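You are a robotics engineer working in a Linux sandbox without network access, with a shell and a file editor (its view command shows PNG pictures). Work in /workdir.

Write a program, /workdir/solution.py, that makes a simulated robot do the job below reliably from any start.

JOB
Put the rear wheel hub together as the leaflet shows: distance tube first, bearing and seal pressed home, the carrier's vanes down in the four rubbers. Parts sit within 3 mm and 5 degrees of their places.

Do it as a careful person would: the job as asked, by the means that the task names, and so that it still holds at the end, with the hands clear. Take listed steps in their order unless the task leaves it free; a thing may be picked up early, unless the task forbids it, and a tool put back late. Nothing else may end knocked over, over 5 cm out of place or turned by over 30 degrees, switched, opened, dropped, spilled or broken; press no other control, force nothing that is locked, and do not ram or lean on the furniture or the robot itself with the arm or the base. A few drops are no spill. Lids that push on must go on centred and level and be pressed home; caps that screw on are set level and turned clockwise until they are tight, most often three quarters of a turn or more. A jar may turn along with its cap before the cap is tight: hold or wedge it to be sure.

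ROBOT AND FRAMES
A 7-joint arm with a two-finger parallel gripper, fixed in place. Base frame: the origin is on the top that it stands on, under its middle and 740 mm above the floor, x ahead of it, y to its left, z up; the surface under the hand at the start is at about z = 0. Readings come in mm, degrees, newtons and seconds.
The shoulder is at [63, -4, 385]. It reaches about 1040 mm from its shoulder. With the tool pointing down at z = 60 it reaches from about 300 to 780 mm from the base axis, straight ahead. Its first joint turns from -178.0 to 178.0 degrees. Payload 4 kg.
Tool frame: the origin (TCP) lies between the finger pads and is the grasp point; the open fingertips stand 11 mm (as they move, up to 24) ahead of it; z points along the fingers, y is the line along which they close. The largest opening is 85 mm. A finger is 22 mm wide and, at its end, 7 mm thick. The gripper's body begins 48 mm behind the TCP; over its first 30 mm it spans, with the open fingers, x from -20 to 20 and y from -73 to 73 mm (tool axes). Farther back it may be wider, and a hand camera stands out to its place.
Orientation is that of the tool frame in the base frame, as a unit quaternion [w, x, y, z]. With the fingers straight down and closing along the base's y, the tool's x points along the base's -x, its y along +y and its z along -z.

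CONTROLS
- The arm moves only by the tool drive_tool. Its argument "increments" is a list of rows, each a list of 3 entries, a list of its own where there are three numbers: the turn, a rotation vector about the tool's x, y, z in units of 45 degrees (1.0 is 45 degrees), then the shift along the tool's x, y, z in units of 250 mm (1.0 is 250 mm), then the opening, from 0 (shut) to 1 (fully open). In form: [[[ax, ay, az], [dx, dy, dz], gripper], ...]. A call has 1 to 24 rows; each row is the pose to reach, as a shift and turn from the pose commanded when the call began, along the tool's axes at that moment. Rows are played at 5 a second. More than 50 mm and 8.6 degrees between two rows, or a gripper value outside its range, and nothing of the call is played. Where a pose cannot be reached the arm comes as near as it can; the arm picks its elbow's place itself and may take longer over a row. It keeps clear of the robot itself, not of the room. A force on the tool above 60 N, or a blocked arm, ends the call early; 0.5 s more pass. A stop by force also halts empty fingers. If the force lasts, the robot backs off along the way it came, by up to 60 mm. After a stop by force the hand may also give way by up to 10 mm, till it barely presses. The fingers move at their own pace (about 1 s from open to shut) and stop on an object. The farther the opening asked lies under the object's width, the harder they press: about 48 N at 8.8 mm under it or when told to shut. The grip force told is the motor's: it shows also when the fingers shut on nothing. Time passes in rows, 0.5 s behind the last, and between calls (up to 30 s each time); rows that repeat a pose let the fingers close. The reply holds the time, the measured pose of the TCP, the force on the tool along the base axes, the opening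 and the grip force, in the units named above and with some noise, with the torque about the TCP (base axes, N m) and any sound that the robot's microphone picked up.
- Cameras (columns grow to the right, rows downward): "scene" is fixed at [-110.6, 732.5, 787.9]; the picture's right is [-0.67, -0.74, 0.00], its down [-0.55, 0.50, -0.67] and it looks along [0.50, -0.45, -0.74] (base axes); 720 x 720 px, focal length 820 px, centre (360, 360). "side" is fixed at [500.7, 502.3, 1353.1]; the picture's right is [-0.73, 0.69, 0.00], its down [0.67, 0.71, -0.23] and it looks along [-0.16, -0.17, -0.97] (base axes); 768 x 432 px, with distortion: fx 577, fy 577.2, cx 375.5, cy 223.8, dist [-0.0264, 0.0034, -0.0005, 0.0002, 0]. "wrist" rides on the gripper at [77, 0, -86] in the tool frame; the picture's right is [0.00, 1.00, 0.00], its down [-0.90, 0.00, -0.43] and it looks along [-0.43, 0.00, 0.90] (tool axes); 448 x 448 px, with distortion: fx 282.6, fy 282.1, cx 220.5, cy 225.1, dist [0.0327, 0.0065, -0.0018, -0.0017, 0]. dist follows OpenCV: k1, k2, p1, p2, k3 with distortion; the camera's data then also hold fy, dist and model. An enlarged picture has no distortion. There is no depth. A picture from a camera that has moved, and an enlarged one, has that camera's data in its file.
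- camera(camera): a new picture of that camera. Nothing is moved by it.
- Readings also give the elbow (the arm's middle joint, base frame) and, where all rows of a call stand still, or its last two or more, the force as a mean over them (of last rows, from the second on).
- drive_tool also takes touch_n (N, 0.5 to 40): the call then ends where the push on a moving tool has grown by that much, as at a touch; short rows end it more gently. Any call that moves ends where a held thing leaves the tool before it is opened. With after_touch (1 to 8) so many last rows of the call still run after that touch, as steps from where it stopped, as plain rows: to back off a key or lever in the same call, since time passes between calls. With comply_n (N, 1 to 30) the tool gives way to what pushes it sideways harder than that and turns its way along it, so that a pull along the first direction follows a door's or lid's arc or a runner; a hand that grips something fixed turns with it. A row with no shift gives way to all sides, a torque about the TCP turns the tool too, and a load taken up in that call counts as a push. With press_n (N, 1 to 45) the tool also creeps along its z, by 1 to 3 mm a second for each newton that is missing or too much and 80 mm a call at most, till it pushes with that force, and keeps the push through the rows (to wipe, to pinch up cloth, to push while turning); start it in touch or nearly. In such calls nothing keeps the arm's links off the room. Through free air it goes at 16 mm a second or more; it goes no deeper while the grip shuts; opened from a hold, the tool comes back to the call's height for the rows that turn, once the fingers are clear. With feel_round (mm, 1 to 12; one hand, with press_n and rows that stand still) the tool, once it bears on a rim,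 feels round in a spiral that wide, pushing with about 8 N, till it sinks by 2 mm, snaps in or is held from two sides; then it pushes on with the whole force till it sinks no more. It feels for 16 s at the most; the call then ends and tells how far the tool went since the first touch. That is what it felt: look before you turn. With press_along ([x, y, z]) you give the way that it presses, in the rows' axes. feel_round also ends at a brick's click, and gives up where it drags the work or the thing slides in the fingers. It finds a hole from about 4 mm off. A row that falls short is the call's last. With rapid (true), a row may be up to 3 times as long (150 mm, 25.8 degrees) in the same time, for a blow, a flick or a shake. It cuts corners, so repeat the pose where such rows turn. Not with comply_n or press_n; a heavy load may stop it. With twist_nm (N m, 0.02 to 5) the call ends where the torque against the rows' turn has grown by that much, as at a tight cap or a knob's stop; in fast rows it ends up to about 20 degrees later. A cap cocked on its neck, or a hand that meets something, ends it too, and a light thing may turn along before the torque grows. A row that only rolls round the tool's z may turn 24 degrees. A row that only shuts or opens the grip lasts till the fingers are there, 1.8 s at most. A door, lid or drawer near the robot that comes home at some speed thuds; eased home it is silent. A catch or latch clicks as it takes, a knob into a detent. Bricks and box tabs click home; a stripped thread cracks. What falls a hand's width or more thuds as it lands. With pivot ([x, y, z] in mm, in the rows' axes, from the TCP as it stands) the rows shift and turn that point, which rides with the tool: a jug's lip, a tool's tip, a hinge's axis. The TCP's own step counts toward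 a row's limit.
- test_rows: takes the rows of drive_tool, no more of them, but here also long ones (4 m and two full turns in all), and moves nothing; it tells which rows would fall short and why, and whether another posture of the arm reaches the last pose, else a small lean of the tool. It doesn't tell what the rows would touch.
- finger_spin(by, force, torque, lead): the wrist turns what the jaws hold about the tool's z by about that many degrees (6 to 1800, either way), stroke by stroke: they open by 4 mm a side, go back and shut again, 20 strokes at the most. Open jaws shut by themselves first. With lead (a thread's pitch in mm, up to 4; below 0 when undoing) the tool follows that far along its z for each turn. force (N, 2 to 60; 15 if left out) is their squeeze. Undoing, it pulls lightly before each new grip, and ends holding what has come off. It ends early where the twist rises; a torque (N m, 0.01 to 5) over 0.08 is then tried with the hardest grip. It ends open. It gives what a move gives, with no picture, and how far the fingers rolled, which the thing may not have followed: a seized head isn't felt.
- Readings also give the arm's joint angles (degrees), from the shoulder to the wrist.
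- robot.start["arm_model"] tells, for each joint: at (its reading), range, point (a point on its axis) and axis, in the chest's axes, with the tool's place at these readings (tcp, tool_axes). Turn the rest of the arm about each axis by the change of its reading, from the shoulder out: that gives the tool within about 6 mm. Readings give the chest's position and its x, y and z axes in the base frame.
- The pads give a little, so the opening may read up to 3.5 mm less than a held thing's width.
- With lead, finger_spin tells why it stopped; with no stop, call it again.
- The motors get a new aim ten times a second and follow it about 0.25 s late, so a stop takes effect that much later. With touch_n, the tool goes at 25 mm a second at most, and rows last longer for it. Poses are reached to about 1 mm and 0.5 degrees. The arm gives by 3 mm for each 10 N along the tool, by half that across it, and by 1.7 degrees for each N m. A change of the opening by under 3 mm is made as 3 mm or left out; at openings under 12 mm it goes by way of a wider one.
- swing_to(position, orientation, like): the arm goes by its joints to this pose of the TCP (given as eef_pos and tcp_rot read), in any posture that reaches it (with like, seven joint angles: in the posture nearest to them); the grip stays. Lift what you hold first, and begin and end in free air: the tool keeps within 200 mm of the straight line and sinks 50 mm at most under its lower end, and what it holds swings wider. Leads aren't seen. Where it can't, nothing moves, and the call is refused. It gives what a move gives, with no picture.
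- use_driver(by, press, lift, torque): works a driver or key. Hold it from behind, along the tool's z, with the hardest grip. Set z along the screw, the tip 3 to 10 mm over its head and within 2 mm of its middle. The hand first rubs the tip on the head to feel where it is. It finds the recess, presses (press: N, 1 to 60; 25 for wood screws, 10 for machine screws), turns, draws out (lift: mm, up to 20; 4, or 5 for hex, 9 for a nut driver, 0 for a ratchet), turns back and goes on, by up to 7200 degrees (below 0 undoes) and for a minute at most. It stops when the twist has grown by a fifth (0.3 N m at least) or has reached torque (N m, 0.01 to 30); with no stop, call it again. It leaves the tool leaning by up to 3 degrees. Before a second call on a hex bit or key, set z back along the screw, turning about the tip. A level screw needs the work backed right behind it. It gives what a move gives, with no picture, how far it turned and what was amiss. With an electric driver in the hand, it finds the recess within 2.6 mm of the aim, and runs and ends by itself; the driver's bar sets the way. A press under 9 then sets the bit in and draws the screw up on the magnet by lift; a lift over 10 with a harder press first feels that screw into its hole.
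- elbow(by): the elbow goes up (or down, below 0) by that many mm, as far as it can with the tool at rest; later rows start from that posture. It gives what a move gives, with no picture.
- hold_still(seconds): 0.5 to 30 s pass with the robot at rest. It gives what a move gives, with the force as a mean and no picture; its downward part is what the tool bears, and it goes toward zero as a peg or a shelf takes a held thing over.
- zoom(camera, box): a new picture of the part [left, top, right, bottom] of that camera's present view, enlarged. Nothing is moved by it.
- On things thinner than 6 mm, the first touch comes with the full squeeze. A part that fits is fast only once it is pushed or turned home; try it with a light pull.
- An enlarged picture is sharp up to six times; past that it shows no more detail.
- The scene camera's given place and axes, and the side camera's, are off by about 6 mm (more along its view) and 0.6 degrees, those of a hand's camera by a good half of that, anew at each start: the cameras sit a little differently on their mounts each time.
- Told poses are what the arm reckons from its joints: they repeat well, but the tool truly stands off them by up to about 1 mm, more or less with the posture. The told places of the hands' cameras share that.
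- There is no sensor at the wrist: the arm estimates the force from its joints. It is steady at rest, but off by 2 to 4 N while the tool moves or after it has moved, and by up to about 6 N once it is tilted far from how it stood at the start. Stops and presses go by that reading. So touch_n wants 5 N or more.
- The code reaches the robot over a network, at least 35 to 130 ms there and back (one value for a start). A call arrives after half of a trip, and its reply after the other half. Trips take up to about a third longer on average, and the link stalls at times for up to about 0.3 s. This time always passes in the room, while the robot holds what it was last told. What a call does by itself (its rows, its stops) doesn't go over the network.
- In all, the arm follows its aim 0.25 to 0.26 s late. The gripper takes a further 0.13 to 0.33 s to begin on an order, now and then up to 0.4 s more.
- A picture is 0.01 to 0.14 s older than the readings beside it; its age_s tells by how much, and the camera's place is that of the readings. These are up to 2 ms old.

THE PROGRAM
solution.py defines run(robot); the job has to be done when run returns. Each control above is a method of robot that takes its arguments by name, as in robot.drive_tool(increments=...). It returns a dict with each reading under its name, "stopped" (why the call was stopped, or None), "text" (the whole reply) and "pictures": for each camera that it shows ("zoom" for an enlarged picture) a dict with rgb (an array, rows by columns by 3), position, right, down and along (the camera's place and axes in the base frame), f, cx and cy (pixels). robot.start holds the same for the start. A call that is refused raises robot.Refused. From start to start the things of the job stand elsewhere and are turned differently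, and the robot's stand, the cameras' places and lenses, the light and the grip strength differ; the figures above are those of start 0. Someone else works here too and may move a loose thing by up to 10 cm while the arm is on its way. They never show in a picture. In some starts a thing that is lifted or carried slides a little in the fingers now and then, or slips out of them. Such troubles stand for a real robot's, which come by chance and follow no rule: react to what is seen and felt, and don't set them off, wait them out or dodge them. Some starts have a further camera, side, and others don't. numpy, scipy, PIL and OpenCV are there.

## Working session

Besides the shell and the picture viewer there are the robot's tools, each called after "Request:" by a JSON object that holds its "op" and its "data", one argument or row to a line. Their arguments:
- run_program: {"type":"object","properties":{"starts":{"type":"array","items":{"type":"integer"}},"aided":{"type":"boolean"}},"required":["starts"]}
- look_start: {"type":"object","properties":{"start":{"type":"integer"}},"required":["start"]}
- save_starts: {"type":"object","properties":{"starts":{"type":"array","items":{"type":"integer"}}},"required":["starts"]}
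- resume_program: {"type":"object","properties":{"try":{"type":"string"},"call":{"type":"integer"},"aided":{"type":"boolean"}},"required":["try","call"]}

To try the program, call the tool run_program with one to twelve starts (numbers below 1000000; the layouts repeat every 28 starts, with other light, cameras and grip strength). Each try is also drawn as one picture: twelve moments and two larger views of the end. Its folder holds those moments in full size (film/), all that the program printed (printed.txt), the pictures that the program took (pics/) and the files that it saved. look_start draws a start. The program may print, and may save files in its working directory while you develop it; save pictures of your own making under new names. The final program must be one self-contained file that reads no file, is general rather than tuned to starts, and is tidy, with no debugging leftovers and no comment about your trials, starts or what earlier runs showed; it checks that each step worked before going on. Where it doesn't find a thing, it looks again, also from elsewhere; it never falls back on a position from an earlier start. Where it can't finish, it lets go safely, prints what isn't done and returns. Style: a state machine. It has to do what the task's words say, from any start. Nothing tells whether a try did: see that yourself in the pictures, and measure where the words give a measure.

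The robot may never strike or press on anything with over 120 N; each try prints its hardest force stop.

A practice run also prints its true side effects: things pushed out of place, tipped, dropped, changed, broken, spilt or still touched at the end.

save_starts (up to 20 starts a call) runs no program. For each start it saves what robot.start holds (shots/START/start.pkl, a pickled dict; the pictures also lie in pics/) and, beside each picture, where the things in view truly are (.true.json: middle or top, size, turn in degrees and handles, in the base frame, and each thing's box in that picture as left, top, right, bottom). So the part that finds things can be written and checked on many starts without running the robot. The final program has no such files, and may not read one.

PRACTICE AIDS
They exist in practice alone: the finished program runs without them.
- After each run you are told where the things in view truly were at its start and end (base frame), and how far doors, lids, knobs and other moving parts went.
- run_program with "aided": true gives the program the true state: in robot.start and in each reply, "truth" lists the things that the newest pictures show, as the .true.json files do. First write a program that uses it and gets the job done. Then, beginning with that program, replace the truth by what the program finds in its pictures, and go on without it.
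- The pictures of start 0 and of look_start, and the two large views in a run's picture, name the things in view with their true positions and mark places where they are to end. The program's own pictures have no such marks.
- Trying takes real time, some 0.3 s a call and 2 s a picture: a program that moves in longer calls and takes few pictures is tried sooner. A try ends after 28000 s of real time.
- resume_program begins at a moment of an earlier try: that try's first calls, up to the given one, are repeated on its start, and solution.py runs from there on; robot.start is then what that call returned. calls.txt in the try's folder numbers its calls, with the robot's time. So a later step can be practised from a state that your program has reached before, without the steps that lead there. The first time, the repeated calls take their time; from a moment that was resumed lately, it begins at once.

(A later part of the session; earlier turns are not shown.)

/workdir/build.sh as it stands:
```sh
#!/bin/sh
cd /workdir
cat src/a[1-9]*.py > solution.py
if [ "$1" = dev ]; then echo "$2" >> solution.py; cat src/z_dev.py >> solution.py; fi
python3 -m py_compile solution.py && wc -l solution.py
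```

```bash
cd /workdir && cat src/a7_plan.py; ls; ls runs | tail -5; cat t/sb.sh
```

```text
# ---------------------------------------------------------------- planning

PLATE = ((-90.0, 124.0), (-130.0, 219.0), (65.0, 108.0))    # the robot's base plate
POLE, POLE_RADIUS = np.array([-45.0, 170.0]), 25.0          # which stands on it
CAMERA_SLANT = 25.5     # between the wrist camera's view and the fingers
STRAY = 210.0           # this far from where parts stand, the hand is still clear of the walls
PITCHES = (0, 5, -5, 10, -10, 16, -16, 22, -22, 28, -28, 35, -35, 42, -42)
TIPPING_PITCHES = (-53, 37)     # a quarter turn apart, with the camera clear of the bench


class FreeSpace:
    """The room round a point that is seen to be free: all that lies before bare bench.

    Higher up, only the white and grey of leaflets and walls count as taken.
    """

    GRAIN, LAYER, LAYERS = 3.0, 10.0, 28

    def __init__(self, views, wood, middle, half, hub_shape, hub_top, without=None):
        self.points = level_grid(middle, half, self.GRAIN, 0)
        self.hub_bodies = [apply(hub_top, body) for body in bodies_of(hub_shape)]
        masks = []
        for view in views:
            seen = colours(view, wood)
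            masks.append(np.dstack([seen["wood"], view.clear - seen["grey"]]))
            if without:
                size = int(7 * view.scale_at(without[1][:3, 3])) | 1
                own = silhouette_of(view, bodies_of(without[0]), without[1])
                masks[-1][cv2.dilate(own, np.ones((size, size))) > 0] = 1
        free = self.solid_gaps(self.points) < 6
        gaps = []
        for z in self.LAYER * np.arange(self.LAYERS):
            for view, mask in zip(views, masks):
                free |= sample(mask, view.project(self.points + [0, 0, z]))[..., int(z > 65)] > 0.5
            taken = cv2.morphologyEx((~free).astype(np.uint8), cv2.MORPH_OPEN, np.ones((2, 2)))
            inside, outside = (cv2.distanceTransform(side, cv2.DIST_L2, 3)
                               for side in (taken, 1 - taken))
            gaps.append(np.minimum(outside - inside, 100) * self.GRAIN)
        self.gaps = np.array(gaps + [np.full(free.shape, 100 * self.GRAIN)])

    def solid_gaps(self, points):
        """Each point's distance from the things of known shape: the plate, its pole and the hub."""
        low, high = np.array(PLATE).T
        gaps = [np.maximum((low - points)[..., :2].max(axis=-1), (points - high).max(axis=-1)),
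                np.linalg.norm(points[..., :2] - POLE, axis=-1) - POLE_RADIUS]
        for body in self.hub_bodies:
            level = np.linalg.norm(points[..., :2] - body[:, :2].mean(axis=0), axis=-1)
            gaps.append(np.maximum(level - np.ptp(body[:, 0]) / 2, points[..., 2] - body[:, 2].max()))
        return np.min(gaps, axis=0)

    def seen_gaps(self, points):
        """Each point's level distance from whatever else may be there; below 0 it is inside."""
        cells = np.round((points - self.points[0, 0]) / [self.GRAIN, self.GRAIN, self.LAYER]
                         - [0, 0, 0.5]).astype(int)
        column, row, layer = np.moveaxis(cells.clip(0, np.array(self.gaps.shape[::-1]) - 1), -1, 0)
        return self.gaps[layer, row, column]

    def crowding(self, points):
        """The cost of putting the hand's points there. High up the map errs on the safe side."""
        gaps, low = self.seen_gaps(points), points[:, 2] < 65
        solid_gap = self.solid_gaps(points).min()
        if solid_gap < 0:
            return np.inf
        sure_gap = min(gaps[low].min(initial=99), solid_gap)
        return (max(11 - sure_gap, 0) / 4) ** 2 + max(12 - gaps[~low].min(initial=99), 0) / 7


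@dataclass(frozen=True)
class Grasp:
    yaw: float
    width: float            # the opening expected on the part
    opening: float          # on the way in and out
    shut: float = 0.0       # the opening asked to hold it
    aside: float = 0.0      # from the part's middle to the TCP, along the closing direction
    direct: bool = False    # whether the part can go into the hub in this grip
    pitch: float = 0.0
    tipping: float = 0.0    # the change of pitch before the part is set down again

    def tool(self, part, pose):
        """The tool's pose on a resting part."""
        rotation, slope = pointing_down(self.yaw, self.pitch), np.sin(np.radians(abs(self.pitch)))
        middle = middle_of(part, pose)
        # A pitched finger goes off centre, to keep its lower corner above the bench.
        if not stands(pose):
            across, depth = np.clip(13 - (middle[2] - 2.5) / max(slope, 0.01), 0, 8), middle[2] + 4
        elif part is RUBBER:
            across, depth = 0, part.depth + FINGER_HALF_WIDTH * slope
        else:
            across, depth = min(abs(self.pitch) / 4, 5), part.depth
        height = max(2 * middle[2] - depth, 2.5 + (FINGER_HALF_WIDTH - across) * slope)
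        offset = [-across * np.sign(self.pitch), self.aside, -fingertip(self.width)]
        return pose_of([*middle[:2], height] + rotation @ offset, rotation)

    def tipped(self, pose):
        """The part's pose after the tipping, but for a shift."""
        axis = unit(self.yaw + 90.0)
        return pose_of(pose[:3, 3], rotation_of(self.tipping * axis) @ pose[:3, :3])


def grips_of(part, pose):
    """The ways that plumb fingers can close on a resting part, and whether each can tip it."""
    lying = lean_of(pose) > 45
    if part is RUBBER:
        yaw = heading(pose[:, 1]) + 90
        wide = Grasp(0, RUBBER_LENGTH, WIDEST, RUBBER_LENGTH - 8)
    else:
        yaw = heading(pose[:, 2 if lying else 0])
        # Squashed from outside, the seal can be moved but not put in.
        wide = (Grasp(0, SEAL_SQUASHED, 46, SEAL_SQUASHED) if part is SEAL
                else Grasp(0, part.width, part.width + 13, direct=True))
    for turn in range(0, 360, 180 if lying or part is RUBBER else 15):
        yield replace(wide, yaw=yaw + turn), True
        if lying:
            yield Grasp(yaw + turn + 90, part.height, part.height + 14), False
        elif part is RUBBER:
            aside = RUBBER_WAIST * np.sign(unit(yaw + turn) @ pose[:3, 0])
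            yield Grasp(yaw + turn + 90, part.width, 37, aside=aside, direct=True), False
        elif part is SEAL and stands(pose):
            for aside in (-12.5, 12.5):
                yield Grasp(yaw + turn, part.width, 18, aside=aside, direct=True), False


def grasps_of(part, pose):
    """All the ways to take a resting part."""
    for grip, tips in grips_of(part, pose):
        for pitch in PITCHES:
            direct = grip.direct and stands(pose) and abs(pitch) <= part.most_pitch
            if direct or not (part is SEAL and grip.aside):
                yield replace(grip, pitch=pitch, direct=direct)
        for first, last in (TIPPING_PITCHES, TIPPING_PITCHES[::-1]) if tips else ():
            grasp = replace(grip, pitch=first, tipping=last - first, direct=False)
            if tips_needed(part, grasp.tipped(pose)) < tips_needed(part, pose):
                yield grasp


def effort(arm, space, tool, opening, most):
    """The cost of a pose of the hand by its reach and its room; only reckoned up to a limit."""
    cost = arm.strain(tool, raised(tool, 30))
    if cost < most and np.isinf(arm.strain(arm.within_reach(raised(tool, SAFE_HEIGHT - tool[2, 3])))):
        return np.inf
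    return cost + (cost < most and space.crowding(apply(tool, hand_points(opening))))


def choose_grasp(arm, space, part, pose, further_cost):
    """The cheapest grasp, or None if none is within reach."""
    best, least = None, np.inf
    for grasp in grasps_of(part, pose):
        tool = grasp.tool(part, pose)
        cost = (abs(grasp.pitch) / 9 + 3 * (not grasp.direct)
                + 12 * tips_needed(part, grasp.tipped(pose)))
        if cost < least:
            cost += effort(arm, space, tool, grasp.opening, least - cost)
        if cost < least:
            cost += further_cost(grasp, inverse(tool) @ pose)
        if cost < least:
            best, least = grasp, cost
    return best


def choose_parking(arm, space, part, grasp, held, places):
    """The pose in which a held part is easiest to set down and to take anew, or None."""
    best, least = None, np.inf
    for (place, room), yaw in itertools.product(places, range(0, 360, 20)):
        tool = pose_of([0, 0, 0], pointing_down(yaw, grasp.pitch + grasp.tipping))
        tool = shifted(tool, to_rest(part, tool @ held, place))
        pose, cost = tool @ held, max(55 - room, 0) / 12
        if cost < least:
            cost += effort(arm, space, tool, grasp.opening, least - cost)
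        if cost < least and tips_needed(part, pose):
            cost += min(effort(arm, space, again.tool(part, pose), again.opening, least - cost)
                        for again in grasps_of(part, pose) if again.tipping)
        elif cost < least:
            cost += 2 * arm.strain(pose_of([*place[:2], 20], pointing_down(heading(place))))
        if cost < least:
            fingers = apply(tool, finger_corners(grasp.width))[:, 2].min()
            best, least = raised(pose, max(1.5 - fingers, 0)), cost
    return best


def choose_placing(arm, places, held):
    """Of the poses that a held part may be put in, the easiest, as (strain, key)."""
    tools = {key: place @ inverse(held) for key, place in places.items()}
    return min((arm.strain(tool, raised(tool, 40)), key) for key, tool in tools.items())


def outside(point, places):
    """How far a point lies outside the convex hull of some places."""
    hull = cv2.convexHull(np.array(places, np.float32)[:, :2].copy())
    return -cv2.pointPolygonTest(hull, point[:2].tolist(), True)


def viewpoint(arm, target, slant, safe_places, sides=None):
    """A pose from which the wrist camera sees a point at about this slant from above.

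    With sides, the camera stands off the point at one of these headings.
    """
    best, least = None, np.inf
    if sides is None:
        spins = np.array((0, 35, -35, 70, -70) + (100, -100) * (slant == 0))
        stances = itertools.product(heading(target - SHOULDER) + spins, {slant, -slant})
    else:
        stances = [stance for side in sides for stance in ((side, slant), (side + 180, -slant))]
    for (yaw, wanted), pitch, off in itertools.product(stances, range(-40, 41, 5), (-10, 0, 8)):
        angle = CAMERA_SLANT + pitch + off
        rotation = pointing_down(yaw, pitch)
        camera = rotation @ [77, 0, -86]
        back = (SAFE_HEIGHT + camera[2] - target[2]) * np.tan(np.radians(angle))
        place = target + unit(yaw) * back - camera
        tool = pose_of([*place[:2], SAFE_HEIGHT], rotation)
        cost = ((angle - wanted) / 8) ** 2 + (pitch / 30) ** 2 + (off / 15) ** 2
        if cost < least:
            stray = max(outside(point, safe_places) for point in (place, wrist_of(tool) + SHOULDER))
            cost += arm.strain(tool) + (max(stray - 150, 0) / 15) ** 2 if stray < STRAY else np.inf
        if cost < least:
            best, least = tool, cost
    if best is None:
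        raise Setback("a place is out of sight")
    return best


__pycache__
build.sh
e1.py
e2.py
e3.py
e4.py
e5.py
e6.py
e7.py
e8.py
lib0.py
meas.py
mont.py
pics
runs
shots
solution.py
src
src_bak6
start0
t
034_start93
034_start94
034_start95
034_start96
034_start97
#!/bin/sh
# setbacks and handling of a batch
for f in /workdir/runs/$1*/log.txt; do echo "== $(basename $(dirname $f))"; grep -E "SETBACK|DROPPED|UP AGAIN|GAVE UP|tipping -?90|direct 0|parking|stray|could not|Traceback|Error" $f | sed 's/  */ /g; s/!! SETBACK/!!/; s/aside [-0-9]* //' | cut -c1-130 | head -${2:-40}; done
```

```bash
cd /workdir && ./build.sh dev "HUBDROPS = dict(tube=1, bearing=1, rubber=2, seal=1, collar=1)"
```

```text
2004 solution.py
```

Request:
{"op": "run_program", "data": {
  "starts": [113,114,115,116,117,118],
  "aided": true
}}

```text
start 113: the program ran to its end; ended at 2082 s after 1407 calls; force stops 0; side effects: none; picture: runs/035_start113/film.png
truly, at the start (base frame, mm): rear wheel hub middle [422.0, -293.0, 39.0], turned -27.0 degrees; long distance tube middle [435.0, -433.0, 28.0], turned 104.0 degrees; sprocket carrier middle [785.0, -185.0, 27.0], turned -19.0 degrees; gold axle collar middle [608.0, -374.0, 13.0], turned -145.0 degrees; black damper rubber middle [410.0, -149.0, 14.0], turned 108.0 degrees; black damper rubber middle [134.0, -192.0, 14.0], turned -30.0 degrees; black damper rubber middle [254.0, -200.0, 14.0], turned -63.0 degrees; black damper rubber middle [209.0, -322.0, 14.0], turned 136.0 degrees; wheel bearing middle [572.0, -243.0, 6.0], turned 91.0 degrees; brown dust seal middle [705.0, -329.0, 5.0], turned -29.0 degrees
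truly, at the end (base frame, mm): rear wheel hub middle [422.0, -293.0, 39.0], turned -27.0 degrees; long distance tube middle [422.0, -293.0, 42.0], turned 178.0 degrees; sprocket carrier middle [423.0, -294.0, 93.0], turned -27.0 degrees; gold axle collar middle [423.0, -294.0, 123.0], turned 160.0 degrees; black damper rubber middle [441.0, -258.0, 72.0], turned 63.0 degrees; black damper rubber middle [386.0, -275.0, 72.0], turned 153.0 degrees; black damper rubber middle [458.0, -312.0, 72.0], turned -28.0 degrees; black damper rubber middle [404.0, -329.0, 72.0], turned -117.0 degrees; wheel bearing middle [422.0, -293.0, 76.0], turned 61.0 degrees; brown dust seal middle [423.0, -294.0, 120.0], turned 169.0 degrees; leaflet middle [407.0, 54.0, 133.0], turned 1.0 degrees
The hub is put together.
clock 2082 calls 1407 pics 366 real 1818

start 114: the program ran to its end; ended at 659 s after 502 calls; force stops 0; side effects: none; picture: runs/035_start114/film.png
truly, at the start (base frame, mm): rear wheel hub middle [443.0, 166.0, 39.0], turned 165.0 degrees; long distance tube middle [728.0, 206.0, 28.0], turned 126.0 degrees; sprocket carrier middle [627.0, 332.0, 27.0], turned -170.0 degrees; gold axle collar middle [529.0, -44.0, 13.0], turned 54.0 degrees; black damper rubber middle [383.0, -52.0, 14.0], turned -2.0 degrees; black damper rubber middle [296.0, -172.0, 14.0], turned -144.0 degrees; black damper rubber middle [467.0, -86.0, 14.0], turned -42.0 degrees; black damper rubber middle [291.0, 61.0, 14.0], turned 135.0 degrees; wheel bearing middle [618.0, 84.0, 6.0], turned 108.0 degrees; brown dust seal middle [802.0, 257.0, 5.0], turned 47.0 degrees; leaflet middle [242.0, 348.0, 133.0], turned 53.0 degrees
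truly, at the end (base frame, mm): rear wheel hub middle [443.0, 166.0, 39.0], turned 165.0 degrees; long distance tube middle [442.0, 166.0, 42.0], turned 170.0 degrees; sprocket carrier middle [627.0, 332.0, 27.0], turned -170.0 degrees; gold axle collar middle [529.0, -44.0, 13.0], turned 54.0 degrees; black damper rubber middle [383.0, -52.0, 14.0], turned -2.0 degrees; black damper rubber middle [296.0, -172.0, 14.0], turned -144.0 degrees; black damper rubber middle [467.0, -86.0, 14.0], turned -42.0 degrees; black damper rubber middle [291.0, 61.0, 14.0], turned 135.0 degrees; wheel bearing middle [616.0, 84.0, 18.0], turned -165.0 degrees; brown dust seal middle [802.0, 257.0, 5.0], turned 47.0 degrees
Not done: bearing, rubber, rubber, rubber, rubber, sprocket carrier, dust seal, collar.
clock 659 calls 502 pics 304 real 801

start 115: the program ran to its end; ended at 1846 s after 1254 calls; force stops 0; side effects: none; picture: runs/035_start115/film.png
truly, at the start (base frame, mm): rear wheel hub middle [482.0, 200.0, 39.0], turned -172.0 degrees; long distance tube middle [335.0, 318.0, 28.0], turned 41.0 degrees; sprocket carrier middle [191.0, 208.0, 27.0], turned -9.0 degrees; gold axle collar middle [45.0, 328.0, 13.0], turned 167.0 degrees; black damper rubber middle [645.0, 155.0, 14.0], turned 104.0 degrees; black damper rubber middle [394.0, 370.0, 14.0], turned 162.0 degrees; black damper rubber middle [335.0, 172.0, 14.0], turned 24.0 degrees; black damper rubber middle [484.0, 376.0, 14.0], turned 16.0 degrees; wheel bearing middle [298.0, 395.0, 6.0], turned -95.0 degrees; brown dust seal middle [44.0, 239.0, 5.0], turned -171.0 degrees; leaflet middle [392.0, -73.0, 133.0], turned -175.0 degrees
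truly, at the end (base frame, mm): rear wheel hub middle [482.0, 200.0, 39.0], turned -172.0 degrees; long distance tube middle [483.0, 200.0, 42.0], turned -139.0 degrees; sprocket carrier middle [484.0, 200.0, 93.0], turned 8.0 degrees; gold axle collar middle [484.0, 200.0, 123.0], turned 45.0 degrees; black damper rubber middle [443.0, 195.0, 72.0], turned -172.0 degrees; black damper rubber middle [477.0, 240.0, 72.0], turned 98.0 degrees; black damper rubber middle [489.0, 160.0, 72.0], turned -82.0 degrees; black damper rubber middle [523.0, 206.0, 72.0], turned 9.0 degrees; wheel bearing middle [482.0, 200.0, 76.0], turned -172.0 degrees; brown dust seal middle [484.0, 200.0, 120.0], turned 39.0 degrees; leaflet middle [392.0, -73.0, 133.0], turned -175.0 degrees
The hub is put together.
clock 1846 calls 1254 pics 311 real 1584

start 116: the program ran to its end; ended at 650 s after 481 calls; force stops 0; side effects: none; picture: runs/035_start116/film.png
truly, at the start (base frame, mm): rear wheel hub middle [426.0, -270.0, 39.0], turned -172.0 degrees; long distance tube middle [725.0, -388.0, 28.0], turned -180.0 degrees; sprocket carrier middle [665.0, -177.0, 27.0], turned -37.0 degrees; gold axle collar middle [80.0, -192.0, 13.0], turned -5.0 degrees; black damper rubber middle [252.0, -243.0, 14.0], turned -72.0 degrees; black damper rubber middle [369.0, -417.0, 14.0], turned -85.0 degrees; black damper rubber middle [100.0, -258.0, 14.0], turned 71.0 degrees; black damper rubber middle [347.0, -117.0, 14.0], turned 164.0 degrees; wheel bearing middle [508.0, -415.0, 6.0], turned 61.0 degrees; brown dust seal middle [575.0, -389.0, 5.0], turned -11.0 degrees; white guide shoe middle [-80.0, -246.0, 9.0], turned 90.0 degrees
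truly, at the end (base frame, mm): rear wheel hub middle [426.0, -270.0, 39.0], turned -172.0 degrees; long distance tube middle [767.0, -387.0, 10.0], turned 98.0 degrees; sprocket carrier middle [665.0, -177.0, 27.0], turned -37.0 degrees; gold axle collar middle [80.0, -192.0, 13.0], turned -5.0 degrees; black damper rubber middle [252.0, -243.0, 14.0], turned -72.0 degrees; black damper rubber middle [369.0, -417.0, 14.0], turned -85.0 degrees; black damper rubber middle [100.0, -258.0, 14.0], turned 71.0 degrees; black damper rubber middle [347.0, -117.0, 14.0], turned 164.0 degrees; wheel bearing middle [508.0, -415.0, 6.0], turned 61.0 degrees; brown dust seal middle [575.0, -389.0, 5.0], turned -11.0 degrees
Not done: distance tube, bearing, rubber, rubber, rubber, rubber, sprocket carrier, dust seal, collar.
clock 640 calls 481 pics 316 real 754

start 117: the program ran to its end; ended at 1658 s after 1152 calls; force stops 0; side effects: none; picture: runs/035_start117/film.png
truly, at the start (base frame, mm): rear wheel hub middle [416.0, -252.0, 39.0], turned 10.0 degrees; long distance tube middle [507.0, -418.0, 28.0], turned -135.0 degrees; sprocket carrier middle [628.0, -259.0, 27.0], turned 70.0 degrees; gold axle collar middle [335.0, -386.0, 13.0], turned -41.0 degrees; black damper rubber middle [240.0, -214.0, 14.0], turned 67.0 degrees; black damper rubber middle [179.0, -391.0, 14.0], turned 86.0 degrees; black damper rubber middle [505.0, -106.0, 14.0], turned 98.0 degrees; black damper rubber middle [372.0, -92.0, 14.0], turned 165.0 degrees; wheel bearing middle [577.0, -398.0, 6.0], turned 40.0 degrees; brown dust seal middle [795.0, -399.0, 5.0], turned -123.0 degrees; leaflet middle [422.0, 85.0, 133.0], turned -4.0 degrees
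truly, at the end (base frame, mm): rear wheel hub middle [416.0, -252.0, 39.0], turned 10.0 degrees; long distance tube middle [417.0, -251.0, 42.0], turned -115.0 degrees; sprocket carrier middle [417.0, -252.0, 93.0], turned 99.0 degrees; gold axle collar middle [417.0, -252.0, 123.0], turned -132.0 degrees; black damper rubber middle [423.0, -292.0, 72.0], turned -80.0 degrees; black damper rubber middle [456.0, -245.0, 72.0], turned 10.0 degrees; black damper rubber middle [410.0, -212.0, 72.0], turned 99.0 degrees; black damper rubber middle [377.0, -259.0, 72.0], turned -170.0 degrees; wheel bearing middle [416.0, -252.0, 76.0], turned 137.0 degrees; brown dust seal middle [417.0, -252.0, 120.0], turned 176.0 degrees; leaflet middle [422.0, 85.0, 133.0], turned -4.0 degrees
The hub is put together.
clock 1658 calls 1152 pics 301 real 1440

start 118: the program ran to its end; ended at 1501 s after 1094 calls; force stops 0; side effects: none; picture: runs/035_start118/film.png
truly, at the start (base frame, mm): rear wheel hub middle [452.0, 167.0, 39.0], turned 35.0 degrees; long distance tube middle [643.0, 165.0, 28.0], turned -109.0 degrees; sprocket carrier middle [612.0, 392.0, 27.0], turned -42.0 degrees; gold axle collar middle [295.0, -172.0, 13.0], turned 97.0 degrees; black damper rubber middle [310.0, 48.0, 14.0], turned -157.0 degrees; black damper rubber middle [427.0, -104.0, 14.0], turned -172.0 degrees; black damper rubber middle [468.0, -38.0, 14.0], turned 43.0 degrees; black damper rubber middle [343.0, -124.0, 14.0], turned 43.0 degrees; wheel bearing middle [630.0, 236.0, 6.0], turned -16.0 degrees; brown dust seal middle [601.0, 128.0, 5.0], turned 135.0 degrees; leaflet middle [235.0, 303.0, 133.0], turned 57.0 degrees
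truly, at the end (base frame, mm): rear wheel hub middle [452.0, 167.0, 39.0], turned 35.0 degrees; long distance tube middle [452.0, 166.0, 42.0], turned -9.0 degrees; sprocket carrier middle [453.0, 167.0, 93.0], turned -56.0 degrees; gold axle collar middle [295.0, -172.0, 13.0], turned 97.0 degrees; black damper rubber middle [419.0, 144.0, 72.0], turned -146.0 degrees; black damper rubber middle [476.0, 134.0, 72.0], turned -55.0 degrees; black damper rubber middle [430.0, 200.0, 72.0], turned 124.0 degrees; black damper rubber middle [486.0, 190.0, 72.0], turned 34.0 degrees; wheel bearing middle [452.0, 167.0, 76.0], turned 26.0 degrees; brown dust seal middle [463.0, 109.0, 102.0], turned -171.0 degrees
Not done: dust seal, collar.
clock 1494 calls 1094 pics 439 real 1544
```

```bash
cd /workdir && t/sb.sh 035 60
```

```text
== 035_start113
 81.3 stray (array([ 421.5, -306.2, 78. ]), np.float64(-5.428263392019243), 21.91204833984375) f015 [('tube', array([ -1.3, -13. ,
 114.7 stray None f018 [('tube', array([ 21.5, -136.2, 10. ]), 90)]
 158.3 grasp yaw -40 pitch 0 tipping 0 w 20 direct 0 t0.0 gaps 99 99 solid 23
 161.8 parking [ 271.5 -367.8 10. ] up [ 0.5 -0.9 0. ] of 90 strain 0.0 t0.1 gaps 41 99 solid 33
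 200.3 stray None f025 [('tube', array([-148.4, -71.8, 10. ]), 90)]
 213.4 grasp yaw -60 pitch 37 tipping -90 w 20 direct 0 t0.0 gaps 51 90 solid 31
 216.8 parking [ 546.4 -393.2 27.5] up [-0. -0. 1.] of 91 strain 1.5 t0.1 gaps 28 31 solid 24
 267.0 stray None f030 [('tube', array([ 124.6, -100.7, 28. ]), 0)]
 295.0 !! it is not in the fingers
 302.9 stray None f036 [('tube', array([ 124.5, -101. , 28. ]), 0)]
 418.6 stray (array([ 390.4, -312.4, 78. ]), np.float64(24.110524449777632), 31.70327377319336) f053 [('bearing', array([-34.7, -2
 448.9 stray None f056 [('bearing', array([148.6, 50. , 6. ]), 0)]
 491.6 !! it is not in the fingers
 499.0 stray (array([ 422.4, -307. , 78. ]), np.float64(134.33537796540264), 30.674091339111328) f064 [('bearing', array([ -0.4, -
 535.0 stray None f067 [('bearing', array([148.7, 50.2, 6. ]), 0)]
 672.7 grasp yaw 330 pitch 22 tipping 0 w 73 direct 0 t0.0 gaps 21 28 solid 23
 679.0 parking [ 571.4 -168. 14. ] up [0. 0. 1.] of 64 strain 0.0 t0.1 gaps 28 16 solid 52
 699.7 !! it is not in the fingers
 706.8 stray None f088 [('rubber', array([19.5, 35. , 72. ]), 0), ('rubber', array([-173.5, 135. , 14. ]), 180), ('rubber', array(
 714.7 grasp yaw 311 pitch 5 tipping 0 w 73 direct 0 t0.0 gaps 21 21 solid 10
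 719.9 parking [ 596.5 -193. 14. ] up [ 0. -0. 1.] of 74 strain 0.0 t0.1 gaps 29 16 solid 69
 753.8 stray None f094 [('rubber', array([19.7, 35.1, 72. ]), 0), ('rubber', array([-173.3, 135.1, 14. ]), 180), ('rubber', array(
 799.7 stray (array([ 389.4, -320.2, 78. ]), np.float64(55.175687108469035), 45.86080551147461) f104 [('rubber', array([19.8, 35.1
 831.9 stray None f106 [('rubber', array([19.4, 35. , 72. ]), 0), ('rubber', array([-173.6, 135. , 14. ]), 180), ('rubber', array(
 912.7 grasp yaw -11 pitch 37 tipping -90 w 73 direct 0 t0.0 gaps 49 52 solid 3
 923.5 parking [ 196.4 -418. 15.4] up [-1. 0. -0.] of 92 strain 6.6 t0.2 gaps 92 55 solid 31
 992.0 grasp yaw 180 pitch 37 tipping -90 w 73 direct 0 t0.0 gaps 99 99 solid 158
 997.7 parking [ 421.2 -443. 14. ] up [0. 0. 1.] of 95 strain 1.7 t0.2 gaps 50 8 solid 37
1019.8 !! it is not in the fingers
1030.9 stray None f128 [('rubber', array([19.6, 34.9, 72. ]), 0), ('rubber', array([-265.4, -84.1, 15. ]), 90), ('rubber', array([
1044.3 grasp yaw 176 pitch 37 tipping -90 w 73 direct 0 t0.0 gaps 99 99 solid 169
1048.4 parking [ 421.4 -442.9 14. ] up [0. 0. 1.] of 93 strain 1.7 t0.2 gaps 43 25 solid 37
1099.1 stray None f135 [('rubber', array([19.3, 35.2, 72. ]), 0), ('rubber', array([ -1.7, -150.8, 14. ]), 0), ('rubber', array([1
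1225.1 stray None f156 [('rubber', array([19.5, 35.1, 72. ]), 0), ('rubber', array([-35.5, 18.1, 72. ]), 0), ('rubber', array([167
1252.2 grasp yaw 324 pitch 0 tipping 0 w 73 direct 0 t0.0 gaps 88 46 solid 48
1255.5 parking [ 271.5 -418.1 15.4] up [ 0.9 -0.3 0. ] of 101 strain 0.2 t0.1 gaps 43 33 solid 51
1294.2 stray None f164 [('rubber', array([19.6, 35. , 72. ]), 0), ('rubber', array([-35.4, 18. , 72. ]), 0), ('rubber', array([-14
1305.0 grasp yaw 340 pitch 37 tipping -90 w 73 direct 0 t0.0 gaps 99 84 solid 27
1308.8 parking [ 621.4 -218. 14. ] up [-0. -0. 1.] of 118 strain 0.0 t0.2 gaps 44 9 solid 27
1351.6 stray None f171 [('rubber', array([19.9, 35.2, 72. ]), 0), ('rubber', array([-35.1, 18.2, 72. ]), 0), ('rubber', array([199
1512.0 stray (array([ 421.8, -289.5, 120. ]), np.float64(120.4946835379124), 17.577268600463867) f198 [('seal', array([ -1.6, 3.9,
1551.9 !! the fingers do not feel it in its seat
1558.0 stray None f203 [('seal', array([281.4, -21. , 18. ]), 90)]
1580.6 grasp yaw 10 pitch -5 tipping 0 w 9 direct 0 t0.0 gaps 96 99 solid 128
1584.8 parking [ 572.6 -169. 17.5] up [ 0. -1. 0.] of 165 strain 0.0 t0.4 gaps 89 72 solid 53
1627.7 !! the fingers do not feel it in its seat
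1634.0 stray None f210 [('seal', array([145.1, 124.7, 18. ]), 90)]
1642.9 grasp yaw -90 pitch 37 tipping -90 w 21 direct 0 t0.0 gaps 38 27 solid 22
1646.0 parking [ 697.9 -193.7 10.3] up [-0. 0. 1.] of 161 strain 0.0 t0.2 gaps 74 20 solid 73
1696.5 !! the fingers do not feel it in its seat
1702.9 stray None f217 [('seal', array([276.5, 100.8, 5. ]), 180)]
1712.7 grasp yaw 220 pitch 37 tipping -90 w 21 direct 0 t0.0 gaps 99 99 solid 40
1716.2 parking [ 622.5 -243.8 17.5] up [ 0.5 0.9 -0. ] of 160 strain 1.5 t0.3 gaps 77 26 solid 24
1778.4 !! the fingers do not feel it in its seat
1784.7 stray None f226 [('seal', array([200.7, 49.7, 17. ]), 90)]
1796.4 grasp yaw 60 pitch 37 tipping -90 w 21 direct 0 t0.0 gaps 86 64 solid 107
1800.1 parking [ 697.3 -193.7 10.3] up [ 0. -0. 1.] of 164 strain 0.0 t0.2 gaps 74 20 solid 73
1850.1 !! the fingers do not feel it in its seat
1856.5 stray None f233 [('seal', array([275.5, 99.7, 5. ]), 0)]
1957.6 !! the fingers do not feel it in its seat
== 035_start114
 82.9 stray (array([415. , 118.4, 78. ]), np.float64(157.2684785533525), 36.62813186645508) f015 [('tube', array([-21.9, -50.2, 88
 120.7 stray None f018 [('tube', array([285.3, 41.3, 10. ]), 90)]
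 164.4 grasp yaw 20 pitch -53 tipping 90 w 20 direct 0 t0.0 gaps 26 27 solid 32
 167.8 parking [542.7 40.7 27.5] up [ 0. -0. 1.] of 120 strain 0.1 t0.1 gaps 47 73 solid 19
 213.1 stray None f025 [('tube', array([ 100.3, -123.7, 28. ]), 0)]
 310.8 stray (array([483.5, 162.6, 78. ]), np.float64(165.39858261829391), 32.0) f040 [('bearing', array([38., -4., 76.]), 55)]
 340.9 stray None f043 [('bearing', array([173.3, -82.2, 18. ]), 90)]
 449.4 stray None f046 [('bearing', array([173.3, -82.1, 18. ]), 90)]
 554.7 stray None f049 [('bearing', array([173.4, -81.7, 18. ]), 90)]
== 035_start115
 80.4 stray (array([479.4, 210.9, 78. ]), np.float64(15.718700305351996), 22.936147689819336) f015 [('tube', array([-2.1, 8.7, 86.
 116.2 stray None f018 [('tube', array([-148.3, 117. , 10. ]), 90)]
 130.5 grasp yaw 50 pitch 37 tipping -90 w 20 direct 0 t0.0 gaps 3 -3 solid 56
 136.1 parking [332.3 325. 27.5] up [ 0. 0. -1.] of 72 strain 7.1 t0.2 gaps 27 28 solid 109
 183.1 stray None f023 [('tube', array([-148.8, 125. , 28. ]), 0)]
 288.0 stray (array([498.1, 208.4, 78. ]), np.float64(128.3464156116026), 31.743867874145508) f039 [('bearing', array([15.9, 8.1, 
 318.1 stray None f042 [('bearing', array([-185.2, 194.9, 6. ]), 0)]
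 478.5 stray (array([446.1, 174.1, 78. ]), np.float64(62.259920493492864), 36.24607849121094) f064 [('rubber', array([162.9, -45. 
 514.1 stray None f066 [('rubber', array([162.9, -45.2, 14. ]), 0), ('rubber', array([-4.1, 39.8, 72. ]), 0), ('rubber', array([-1
 564.1 stray (array([440.5, 202.5, 78. ]), np.float64(76.41670578614973), 37.620609283447266) f076 [('rubber', array([162.9, -45.2
 598.1 stray None f078 [('rubber', array([162.9, -44.8, 14. ]), 0), ('rubber', array([-4.1, 40.2, 72. ]), 0), ('rubber', array([-1
 678.1 grasp yaw 384 pitch 0 tipping 0 w 73 direct 0 t0.0 gaps 42 25 solid 14
 688.0 parking [332.3 324.9 14. ] up [-0. 0. -1.] of 56 strain 0.0 t0.1 gaps 85 61 solid 48
 731.6 grasp yaw 400 pitch 37 tipping -90 w 73 direct 0 t0.0 gaps 7 17 solid 47
 736.6 parking [332.2 375.2 15.4] up [-0.9 0.3 -0. ] of 57 strain 5.2 t0.4 gaps 13 99 solid 17
 800.3 grasp yaw 160 pitch 37 tipping -90 w 73 direct 0 t0.0 gaps 69 58 solid 114
 803.4 parking [382.2 350.1 14. ] up [-0. 0. 1.] of 57 strain 4.4 t0.3 gaps 43 21 solid 102
 931.8 grasp yaw 376 pitch 0 tipping 0 w 73 direct 0 t0.0 gaps 99 99 solid 30
 935.2 parking [282. 375.4 15.4] up [0.5 0.9 0. ] of 58 strain 0.0 t0.1 gaps 56 56 solid 115
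 983.2 grasp yaw 420 pitch 37 tipping -90 w 73 direct 0 t0.0 gaps 99 97 solid 127
 987.6 parking [457. 375.3 14. ] up [0. 0. 1.] of 63 strain 1.8 t0.1 gaps 99 90 solid 85
1176.8 grasp yaw 90 pitch 16 tipping 0 w 21 direct 0 t0.0 gaps 68 35 solid 6
1184.1 parking [457.4 375.3 4.5] up [-0. -0. 1.] of 106 strain 0.0 t0.2 gaps 62 26 solid 53
1265.7 !! the fingers do not feel it in its seat
1271.9 stray (array([456.4, 204.8, 120. ]), np.float64(175.6278799069584), 15.59233570098877) f161 [('seal', array([-27.3, 4.9, 11
1305.7 !! the fingers do not feel it in its seat
1311.7 stray None f166 [('seal', array([-17.7, 166.1, 18. ]), 90)]
1331.9 grasp yaw 50 pitch 0 tipping 0 w 9 direct 0 t0.0 gaps 99 99 solid 38
1335.1 parking [233.7 274.9 17.5] up [ 0.9 -0.5 0. ] of 105 strain 0.0 t0.4 gaps 60 41 solid 54
1376.5 !! the fingers do not feel it in its seat
1382.8 stray None f173 [('seal', array([-249.6, 76.3, 18. ]), 90)]
1396.8 grasp yaw -30 pitch 37 tipping -90 w 21 direct 0 t0.0 gaps 99 77 solid 12
1401.4 parking [458.6 374.7 10.3] up [-0. -0. 1.] of 107 strain 1.2 t0.2 gaps 89 99 solid 16
1450.4 !! the fingers do not feel it in its seat
1456.5 stray None f180 [('seal', array([-24.7, 174.1, 5. ]), 180)]
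1465.9 grasp yaw 460 pitch 37 tipping -90 w 21 direct 0 t0.0 gaps 89 32 solid 90
1469.2 parking [408.7 374.9 17.5] up [-0.9 0.3 -0. ] of 105 strain 2.4 t0.2 gaps 99 99 solid 10
1522.0 !! the fingers do not feel it in its seat
1529.1 stray None f191 [('seal', array([-77.6, 168.9, 17. ]), 90)]
1538.7 grasp yaw 160 pitch 37 tipping -90 w 21 direct 0 t0.0 gaps 99 65 solid 88
1542.1 parking [458.6 375.1 10.3] up [0. 0. 1.] of 106 strain 1.2 t0.2 gaps 99 99 solid 16
1596.6 !! the fingers do not feel it in its seat
1602.8 stray None f198 [('seal', array([-25.3, 175.9, 5. ]), 0)]
1705.7 !! the fingers do not feel it in its seat
1711.9 stray None f217 [('collar', array([ 59.1, 157.9, 12. ]), 90)]
1732.2 grasp yaw 160 pitch 37 tipping -90 w 25 direct 0 t0.0 gaps 99 41 solid 36
1735.6 parking [458.9 375.1 12.5] up [-0. -0. -1.] of 108 strain 1.2 t0.2 gaps 92 99 solid 16
1787.3 !! the fingers do not feel it in its seat
1793.5 stray None f225 [('collar', array([-23.3, 176.1, 13. ]), 0)]
== 035_start116
 32.4 !! the views of the hub do not agree
 115.0 stray (array([ 453.2, -303.3, 78. ]), np.float64(127.24290772557535), 24.80694580078125) f022 [('tube', array([ 22.4, -38.1
 151.5 stray None f025 [('tube', array([ 302.3, -122.8, 28. ]), 0)]
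 218.4 !! it is not in the fingers
 226.6 stray None f035 [('tube', array([ 340.8, -118. , 10. ]), 90)]
 376.0 stray None f042 [('tube', array([ 340.6, -118. , 10. ]), 90)]
 524.4 stray None f049 [('tube', array([ 340.7, -118.1, 10. ]), 90)]
== 035_start117
 88.0 stray (array([ 405.1, -207.7, 78. ]), np.float64(88.3585772100597), 27.064022064208984) f015 [('tube', array([-16.7, 43.1, 8
 120.1 stray None f018 [('tube', array([ 88.5, -162.4, 28. ]), 0)]
 234.1 stray (array([ 413. , -231.8, 78. ]), np.float64(151.3783411565929), 32.097572326660156) f033 [('bearing', array([-6.9, 17.
 268.1 stray None f036 [('bearing', array([ 164.3, -150.2, 6. ]), 0)]
 425.2 stray None f058 [('rubber', array([-91.8, 61.9, 15. ]), 90), ('rubber', array([-236.8, -139.1, 14. ]), 0), ('rubber', array
 522.3 stray (array([ 405.2, -220.2, 78. ]), np.float64(173.32847677855455), 24.17545509338379) f080 [('rubber', array([-91.7, 61.
 556.1 grasp yaw 353 pitch 0 tipping 0 w 28 direct 0 t0.0 gaps 99 99 solid 10
 562.0 parking [ 190.7 -376.9 15.4] up [0.9 0.5 0. ] of 101 strain 0.0 t0.1 gaps 89 40 solid 123
 598.3 stray None f088 [('rubber', array([-224.9, -125.8, 15. ]), 90), ('rubber', array([-335.9, 45.2, 15. ]), 90), ('rubber', arr
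 612.6 grasp yaw 30 pitch 37 tipping -90 w 73 direct 0 t0.0 gaps 99 99 solid 17
 615.6 parking [ 515.9 -402.2 14. ] up [0. 0. 1.] of 133 strain 1.6 t0.2 gaps 60 11 solid 41
 662.8 stray None f095 [('rubber', array([ 100.2, -149.9, 14. ]), 0), ('rubber', array([-335.8, 45.1, 15. ]), 90), ('rubber', arra
 751.6 grasp yaw -39 pitch 37 tipping -90 w 73 direct 0 t0.0 gaps 81 99 solid 28
 757.2 parking [ 515.9 -426.9 14. ] up [0. 0. 1.] of 128 strain 3.1 t0.3 gaps 60 10 solid 53
 939.5 grasp yaw 330 pitch -28 tipping 0 w 21 direct 0 t0.0 gaps 96 12 solid 161
 943.7 parking [ 616.4 -202.4 4.5] up [0. 0. 1.] of 212 strain 0.0 t0.3 gaps 99 52 solid 28
1020.6 !! the fingers do not feel it in its seat
1026.7 stray None f145 [('seal', array([133.8, 28. , 5. ]), 180)]
1046.4 grasp yaw 400 pitch 37 tipping -90 w 21 direct 0 t0.0 gaps 93 71 solid 39
1049.7 parking [ 616.2 -277. 17.5] up [ 0.5 0.9 -0. ] of 227 strain 1.5 t0.5 gaps 99 49 solid 51
1105.8 !! the fingers do not feel it in its seat
1112.1 stray None f156 [('seal', array([200.8, -25.8, 18. ]), 90)]
1123.7 grasp yaw 60 pitch 37 tipping -90 w 21 direct 0 t0.0 gaps 99 78 solid 88
1127.2 parking [ 691.2 -202.2 10.3] up [ 0. -0. 1.] of 221 strain 0.0 t0.3 gaps 90 66 solid 30
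1178.0 !! the fingers do not feel it in its seat
1184.1 stray None f163 [('seal', array([274.9, 49.1, 5. ]), 0)]
1263.8 !! it is not in the fingers
1277.1 !! the fingers do not feel it in its seat
1283.6 stray None f180 [('collar', array([ -81.3, -155.7, 12. ]), 90)]
1302.1 grasp yaw -90 pitch 0 tipping 0 w 25 direct 0 t0.0 gaps 99 99 solid 38
1305.6 parking [ 266.3 -352.3 12.4] up [ 0.5 -0.9 0. ] of 252 strain 0.0 t0.4 gaps 99 99 solid 45
1350.7 !! the fingers do not feel it in its seat
1357.0 stray None f189 [('collar', array([-149.3, -99.8, 12. ]), 90)]
1368.3 grasp yaw -60 pitch 37 tipping -90 w 25 direct 0 t0.0 gaps 99 84 solid 51
1373.0 parking [ 666.3 -177.2 12.5] up [-0. -0. 1.] of 258 strain 0.0 t0.4 gaps 52 38 solid 42
1423.4 !! the fingers do not feel it in its seat
1429.8 stray None f198 [('collar', array([250.7, 74.4, 13. ]), 0)]
1441.1 grasp yaw 20 pitch 0 tipping 0 w 25 direct 0 t0.0 gaps 99 99 solid 126
1444.2 parking [ 691.3 -227.4 12.4] up [-0.9 0.3 0. ] of 235 strain 0.0 t0.4 gaps 99 99 solid 137
1490.8 !! the fingers do not feel it in its seat
1497.1 stray None f205 [('collar', array([275.5, 24.2, 13. ]), 0)]
1543.7 !! the fingers do not feel it in its seat
1549.8 stray (array([ 390. , -280.8, 120. ]), np.float64(99.07655675079027), 24.0) f215 [('collar', array([-28.3, -31.7, 110. ]), 
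1591.4 !! the fingers do not feel it in its seat
1597.9 stray None f220 [('collar', array([272.5, 25.6, 13. ]), 0)]
== 035_start118
 82.6 stray (array([467.5, 154. , 78. ]), np.float64(214.53037894322387), 19.0) f015 [('tube', array([ 15.8, -11.5, 106. ]), 0)]
 118.1 stray None f018 [('tube', array([191.2, -1.3, 28. ]), 0)]
 213.0 !! it is not in the fingers
 220.9 stray None f032 [('bearing', array([181.2, 69.4, 6. ]), 0)]
 269.1 stray (array([479.2, 166.3, 78. ]), np.float64(214.53037894322387), 30.0) f040 [('bearing', array([26.7, -3.6, 84. ]), 0)]
 304.1 stray None f043 [('bearing', array([183.2, 69.3, 6. ]), 0)]
 479.8 stray (array([436.1, 206.5, 78. ]), np.float64(115.99960959507932), 39.16188049316406) f065 [('rubber', array([-142.1, -118
 512.2 stray None f067 [('rubber', array([-142.2, -118.6, 14. ]), 0), ('rubber', array([ 23.8, -32.6, 72. ]), 0), ('rubber', array
 523.1 grasp yaw 23 pitch 5 tipping 0 w 73 direct 0 t0.0 gaps 41 40 solid 10
 527.7 parking [377.2 16.6 14. ] up [0. 0. 1.] of 43 strain 0.0 t0.0 gaps 53 52 solid 22
 549.8 !! it is not in the fingers
 556.1 stray None f077 [('rubber', array([-175.2, -54.5, 14. ]), 0), ('rubber', array([ 23.8, -32.5, 72. ]), 0), ('rubber', array(
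 603.1 stray (array([405. , 168.8, 78. ]), np.float64(176.90414679600707), 44.600074768066406) f087 [('rubber', array([-175.1, -54
 643.4 stray None f089 [('rubber', array([-175.2, -54.7, 14. ]), 0), ('rubber', array([ 23.8, -32.7, 72. ]), 0), ('rubber', array(
 654.7 grasp yaw 403 pitch 37 tipping -90 w 73 direct 0 t0.0 gaps 52 86 solid 28
 661.3 parking [627.2 241.7 14. ] up [-0. -0. 1.] of 59 strain 1.6 t0.2 gaps 44 47 solid 40
 706.5 stray None f096 [('rubber', array([-174.9, -54.6, 14. ]), 0), ('rubber', array([ 24.1, -32.6, 72. ]), 0), ('rubber', array(
 789.3 grasp yaw 400 pitch 37 tipping -90 w 73 direct 0 t0.0 gaps 99 70 solid 63
 799.0 parking [302.1 -33.6 15.4] up [ 0.5 0.9 -0. ] of 72 strain 6.8 t0.2 gaps 99 60 solid 47
 864.1 grasp yaw 420 pitch 37 tipping -90 w 73 direct 0 t0.0 gaps 38 62 solid 9
 875.0 parking [627.2 216.6 14. ] up [-0. -0. 1.] of 75 strain 1.6 t0.2 gaps 39 14 solid 36
1168.1 !! the fingers do not feel it in its seat
1176.2 stray (array([460.5, 113.9, 120. ]), np.float64(214.33306249211972), 32.0) f158 [('seal', array([ 8.6, -58.5, 102. ]), 0)]
1286.2 !! the fingers do not feel it in its seat
1292.6 stray (array([461. , 113.8, 120. ]), np.float64(124.33306249211972), 33.0) f163 [('seal', array([ 9.7, -58.5, 102. ]), 0)]
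1401.4 !! the fingers do not feel it in its seat
1407.8 stray (array([461.7, 113.8, 120. ]), np.float64(214.33306249211972), 32.0) f168 [('seal', array([ 9.8, -58.6, 102. ]), 0)]
```

```bash
cd /workdir && grep -B3 -A1 "PRESS_HOME" runs/035_start117/log.txt | grep -E "fit_standing (dust|collar)|PRESS_HOME (dust|collar)" | cut -c1-170; echo; sed -n '/ 310.8 /,/ 449.4 /p' runs/035_start114/log.txt | cut -c1-200 | head -60
```

```text
1015.1    fit_standing dust seal [ 415.9 -253.3  124.3] y9.1 l0.0 moved [-0.3 -1.   0. ] s0.74 err [-134.1  -29.3  114.8] yaw 7.0 tilt 180 f142
1015.1 PRESS_HOME dust seal call 700
1097.4    fit_standing dust seal [ 416.  -253.1  124.3] y9.1 l0.0 moved [ 0. -1.  0.] s0.75 err [-201.    24.9  101.8] yaw -30.0 tilt 90 f153
1097.4 PRESS_HOME dust seal call 756
1169.7    fit_standing dust seal [ 415.7 -251.7  124.3] y9.1 l0.0 moved [-0.3  0.5  0. ] s0.74 err [-275.3  -48.7  114.8] yaw -162.0 tilt 0 f160
1169.7 PRESS_HOME dust seal call 800
1224.7 PRESS_HOME dust seal call 844
1270.5    fit_standing collar [ 416.7 -251.1  135.3] y9.1 l0.0 moved [0.2 0.9 0. ] s0.79 err [ 81.7 156.9 110.8] yaw 0.0 tilt 90 f177
1270.5 PRESS_HOME collar call 880
1342.2    fit_standing collar [ 416.5 -251.5  135.3] y9.1 l0.0 moved [0.3 0.6 0. ] s0.77 err [149.5 100.5 110.8] yaw 30.0 tilt 90 f186
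1342.2 PRESS_HOME collar call 935
1417.9    fit_standing collar [ 415.2 -252.2  135.3] y9.1 l0.0 moved [-0.9  0.1  0. ] s0.77 err [-251.8  -74.2  109.8] yaw 30.0 tilt 0 f195
1417.9 PRESS_HOME collar call 983
1482.4    fit_standing collar [ 415.8 -251.7  135.3] y9.1 l0.0 moved [-0.6  0.6  0. ] s0.77 err [-276.2  -23.7  109.8] yaw -10.0 tilt 0 f202
1482.4 PRESS_HOME collar call 1024
1537.2    fit_standing collar [ 415.6 -251.7  135.3] y9.1 l0.0 moved [-0.6  0.7  0. ] s0.78 err [27.6 32.3 12.8] yaw -49.0 tilt 0 f212
1537.2 PRESS_HOME collar call 1068
1583.0    fit_standing collar [ 415.8 -251.6  135.3] y9.1 l0.0 moved [-0.6  0.7  0. ] s0.78 err [-273.2  -24.6  109.8] yaw -111.0 tilt 0 f217
1583.0 PRESS_HOME collar call 1091
1644.6 PRESS_HOME collar call 1143

 310.8    travel [417.6 123.4 300.5] y58.5 l15.0 q [ -5  11 -17 118 -12  41  55]
 310.8    fit_standing hub [443. 166.  78.] y-14.6 l0.0 moved [ 0.2 -0.1  0. ] s0.52 err [-0. -0. -0.] yaw 165.0 tilt 0 f038
 310.8    turn -14.6 s0.76
 310.8    fit_standing bearing [443.2 165.9  82. ] y-14.6 l0.0 moved [ 0.2 -0.1  0. ] s0.64 err [-37.8   3.9  -0. ] yaw 178.0 tilt 55 f039
 310.8    stray (array([483.5, 162.6,  78. ]), np.float64(165.39858261829391), 32.0) f040 [('bearing', array([38., -4., 76.]), 55)]
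 310.8 TAKE_OFF_HUB bearing call 211
 314.3    travel [483.2 162.3 167.8] y75.6 l0.1 q [ 13  38 -12 103  11  40  45]
 318.5    lower left 0.3 push 0.0 at [483.5 162.8 102.9] off [-133.8   78.8] 
 320.5    grip (0,) w 12.0 f 41 
 322.5 PUT_BACK bearing call 216
 327.9    travel [617.5  84.3 107.2] y15.2 l0.3 q [10 53  4 81 -4 46 10]
 327.9 SET_DOWN bearing call 219
 332.2    lower left 20.1 push -0.1 at [617.9  84.5  45.8] off [0.6 0.5] stopped in row 19: the force o
 334.1    grip (49.7,) w 49.5 f 0 
 335.3 INSPECT_HUB bearing call 222
 340.9    travel [417.  124.1 300.6] y58.2 l14.9 q [ -3  11 -15 118 -12  41  55]
 340.9    fit_standing hub [442.7 166.2  78. ] y-14.6 l0.0 moved [-0.3  0.2  0. ] s0.55 err [-0.3  0.2 -0. ] yaw 165.0 tilt 0 f041
 340.9    turn -14.6 s0.77
 340.9    fit_standing bearing [442.9 166.1  82. ] y-14.6 l0.0 moved [ 0.2 -0.1  0. ] s0.62 err [-173.1   82.1   58. ] yaw -165.0 tilt 90 f042
 340.9    stray None f043 [('bearing', array([173.3, -82.2,  18. ]), 90)]
 340.9 FIND_PART bearing call 225
 343.6    travel [667.6  91.1 299.2] y8.4 l9.9 q [11 39  5 71 -4 60  2]
 343.6    note wrist [('coll', 0.86, 530, -44), ('rubb', 0.71, 294, 60), ('rubb', 0.62, 468, -86), ('rubb', 0.58, 385, -53), ('seal', 0.46, 802, 252), ('rubb', 0.28, 297, -170), ('carr', 0.26, 627, 33
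 343.6    note scene []
 343.6    note wrist [('seal', 0.57, 800, 252), ('bear', 0.55, 858, 191), ('carr', 0.25, 635, 316)]
 343.6    note scene [('rubb', 0.86, 381, -54), ('rubb', 0.86, 467, -89), ('coll', 0.8, 530, -47), ('rubb', 0.79, 293, -177), ('rubb', 0.76, 288, 59), ('rubb', 0.72, 589, 304), ('tube', 0.48, 90, -184
 343.6    note wrist [('rubb', 0.76, 295, 60)]
 343.6    note scene [('seal', 0.65, 805, 255), ('carr', 0.5, 630, 336), ('rubb', 0.34, 763, 57)]
 343.6    note wrist []
 343.6    note scene [('rubb', 0.88, 467, -89), ('coll', 0.8, 530, -47), ('seal', 0.63, 805, 255)]
 343.6    note wrist [('coll', 0.91, 531, -44), ('rubb', 0.8, 468, -86), ('rubb', 0.78, 384, -52), ('rubb', 0.75, 294, 60), ('rubb', 0.56, 297, -171)]
 355.2    travel [679.5 148.2 299.7] y13.5 l40.0 q [ 14  30   1 103  -5   7   5]
 355.2    note wrist [('seal', 0.51, 800, 252)]
 357.9    travel [468.3 176.8 300.3] y23.5 l9.8 q [ 26  18   4 106  -2  46   2]
 357.9    note wrist [('coll', 0.88, 530, -44), ('rubb', 0.77, 467, -85), ('rubb', 0.71, 291, 60), ('carr', 0.27, 218, 194)]
 357.9    note scene []
 357.9    note scene [('rubb', 0.86, 381, -54), ('rubb', 0.85, 467, -89), ('coll', 0.81, 530, -47), ('rubb', 0.79, 293, -177), ('rubb', 0.77, 288, 59), ('rubb', 0.71, 587, 305), ('tube', 0.48, 90, -18
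 357.9    note scene [('seal', 0.67, 805, 255), ('carr', 0.49, 630, 336), ('rubb', 0.32, 764, 58)]
 357.9    note scene [('rubb', 0.88, 466, -89), ('coll', 0.81, 530, -47), ('seal', 0.63, 804, 255)]
 367.3    travel [626.1 399.4 299.7] y35.4 l9.9 q [36 51  1 47 -1 72  0]
 367.3    note wrist [('carr', 0.64, 627, 331), ('seal', 0.58, 801, 257)]
 367.3    note scene []
 367.3    note wrist []
 367.3    note scene [('rubb', 0.86, 381, -54), ('rubb', 0.85, 467, -89), ('coll', 0.81, 530, -47), ('rubb', 0.79, 293, -177), ('rubb', 0.77, 288, 59), ('rubb', 0.74, 590, 305), ('tube', 0.49, 90, -18
 367.3    note wrist []
 367.3    note scene [('seal', 0.66, 805, 255), ('carr', 0.49, 630, 336), ('rubb', 0.32, 764, 59)]
 367.3    note wrist [('seal', 0.64, 801, 258), ('carr', 0.57, 627, 331)]
 367.3    note scene [('rubb', 0.87, 467, -89), ('coll', 0.8, 530, -47), ('seal', 0.63, 804, 255), ('bear', 0.25, 677, -28)]
 367.3    note wrist [('carr', 0.61, 627, 331)]
 379.6    travel [715.5  62.1 300. ] y67.3 l0.1 q [ 4 55 -6 38  5 87 60]
 379.6    note wrist [('coll', 0.9, 529, -44)]
 385.1    travel [338.  303.8 300.6] y91.2 l29.9 q [ 13  15 -18 122 -39  36  92]
 385.1    note wrist [('carr', 0.29, 377, 401)]
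 385.1    note scene []
 385.1    note wrist []
 385.1    note scene [('rubb', 0.86, 381, -54), ('rubb', 0.85, 467, -89), ('coll', 0.8, 530, -47), ('rubb', 0.79, 293, -177), ('rubb', 0.77, 288, 59), ('rubb', 0.75, 590, 305), ('tube', 0.48, 90, -184
 385.1    note wrist []
 385.1    note scene [('seal', 0.66, 805, 255), ('carr', 0.49, 630, 336), ('rubb', 0.32, 764, 59)]
 385.1    note wrist [('carr', 0.29, 377, 403)]
 385.1    note scene [('rubb', 0.87, 467, -89), ('coll', 0.8, 530, -47), ('seal', 0.64, 804, 255)]
```

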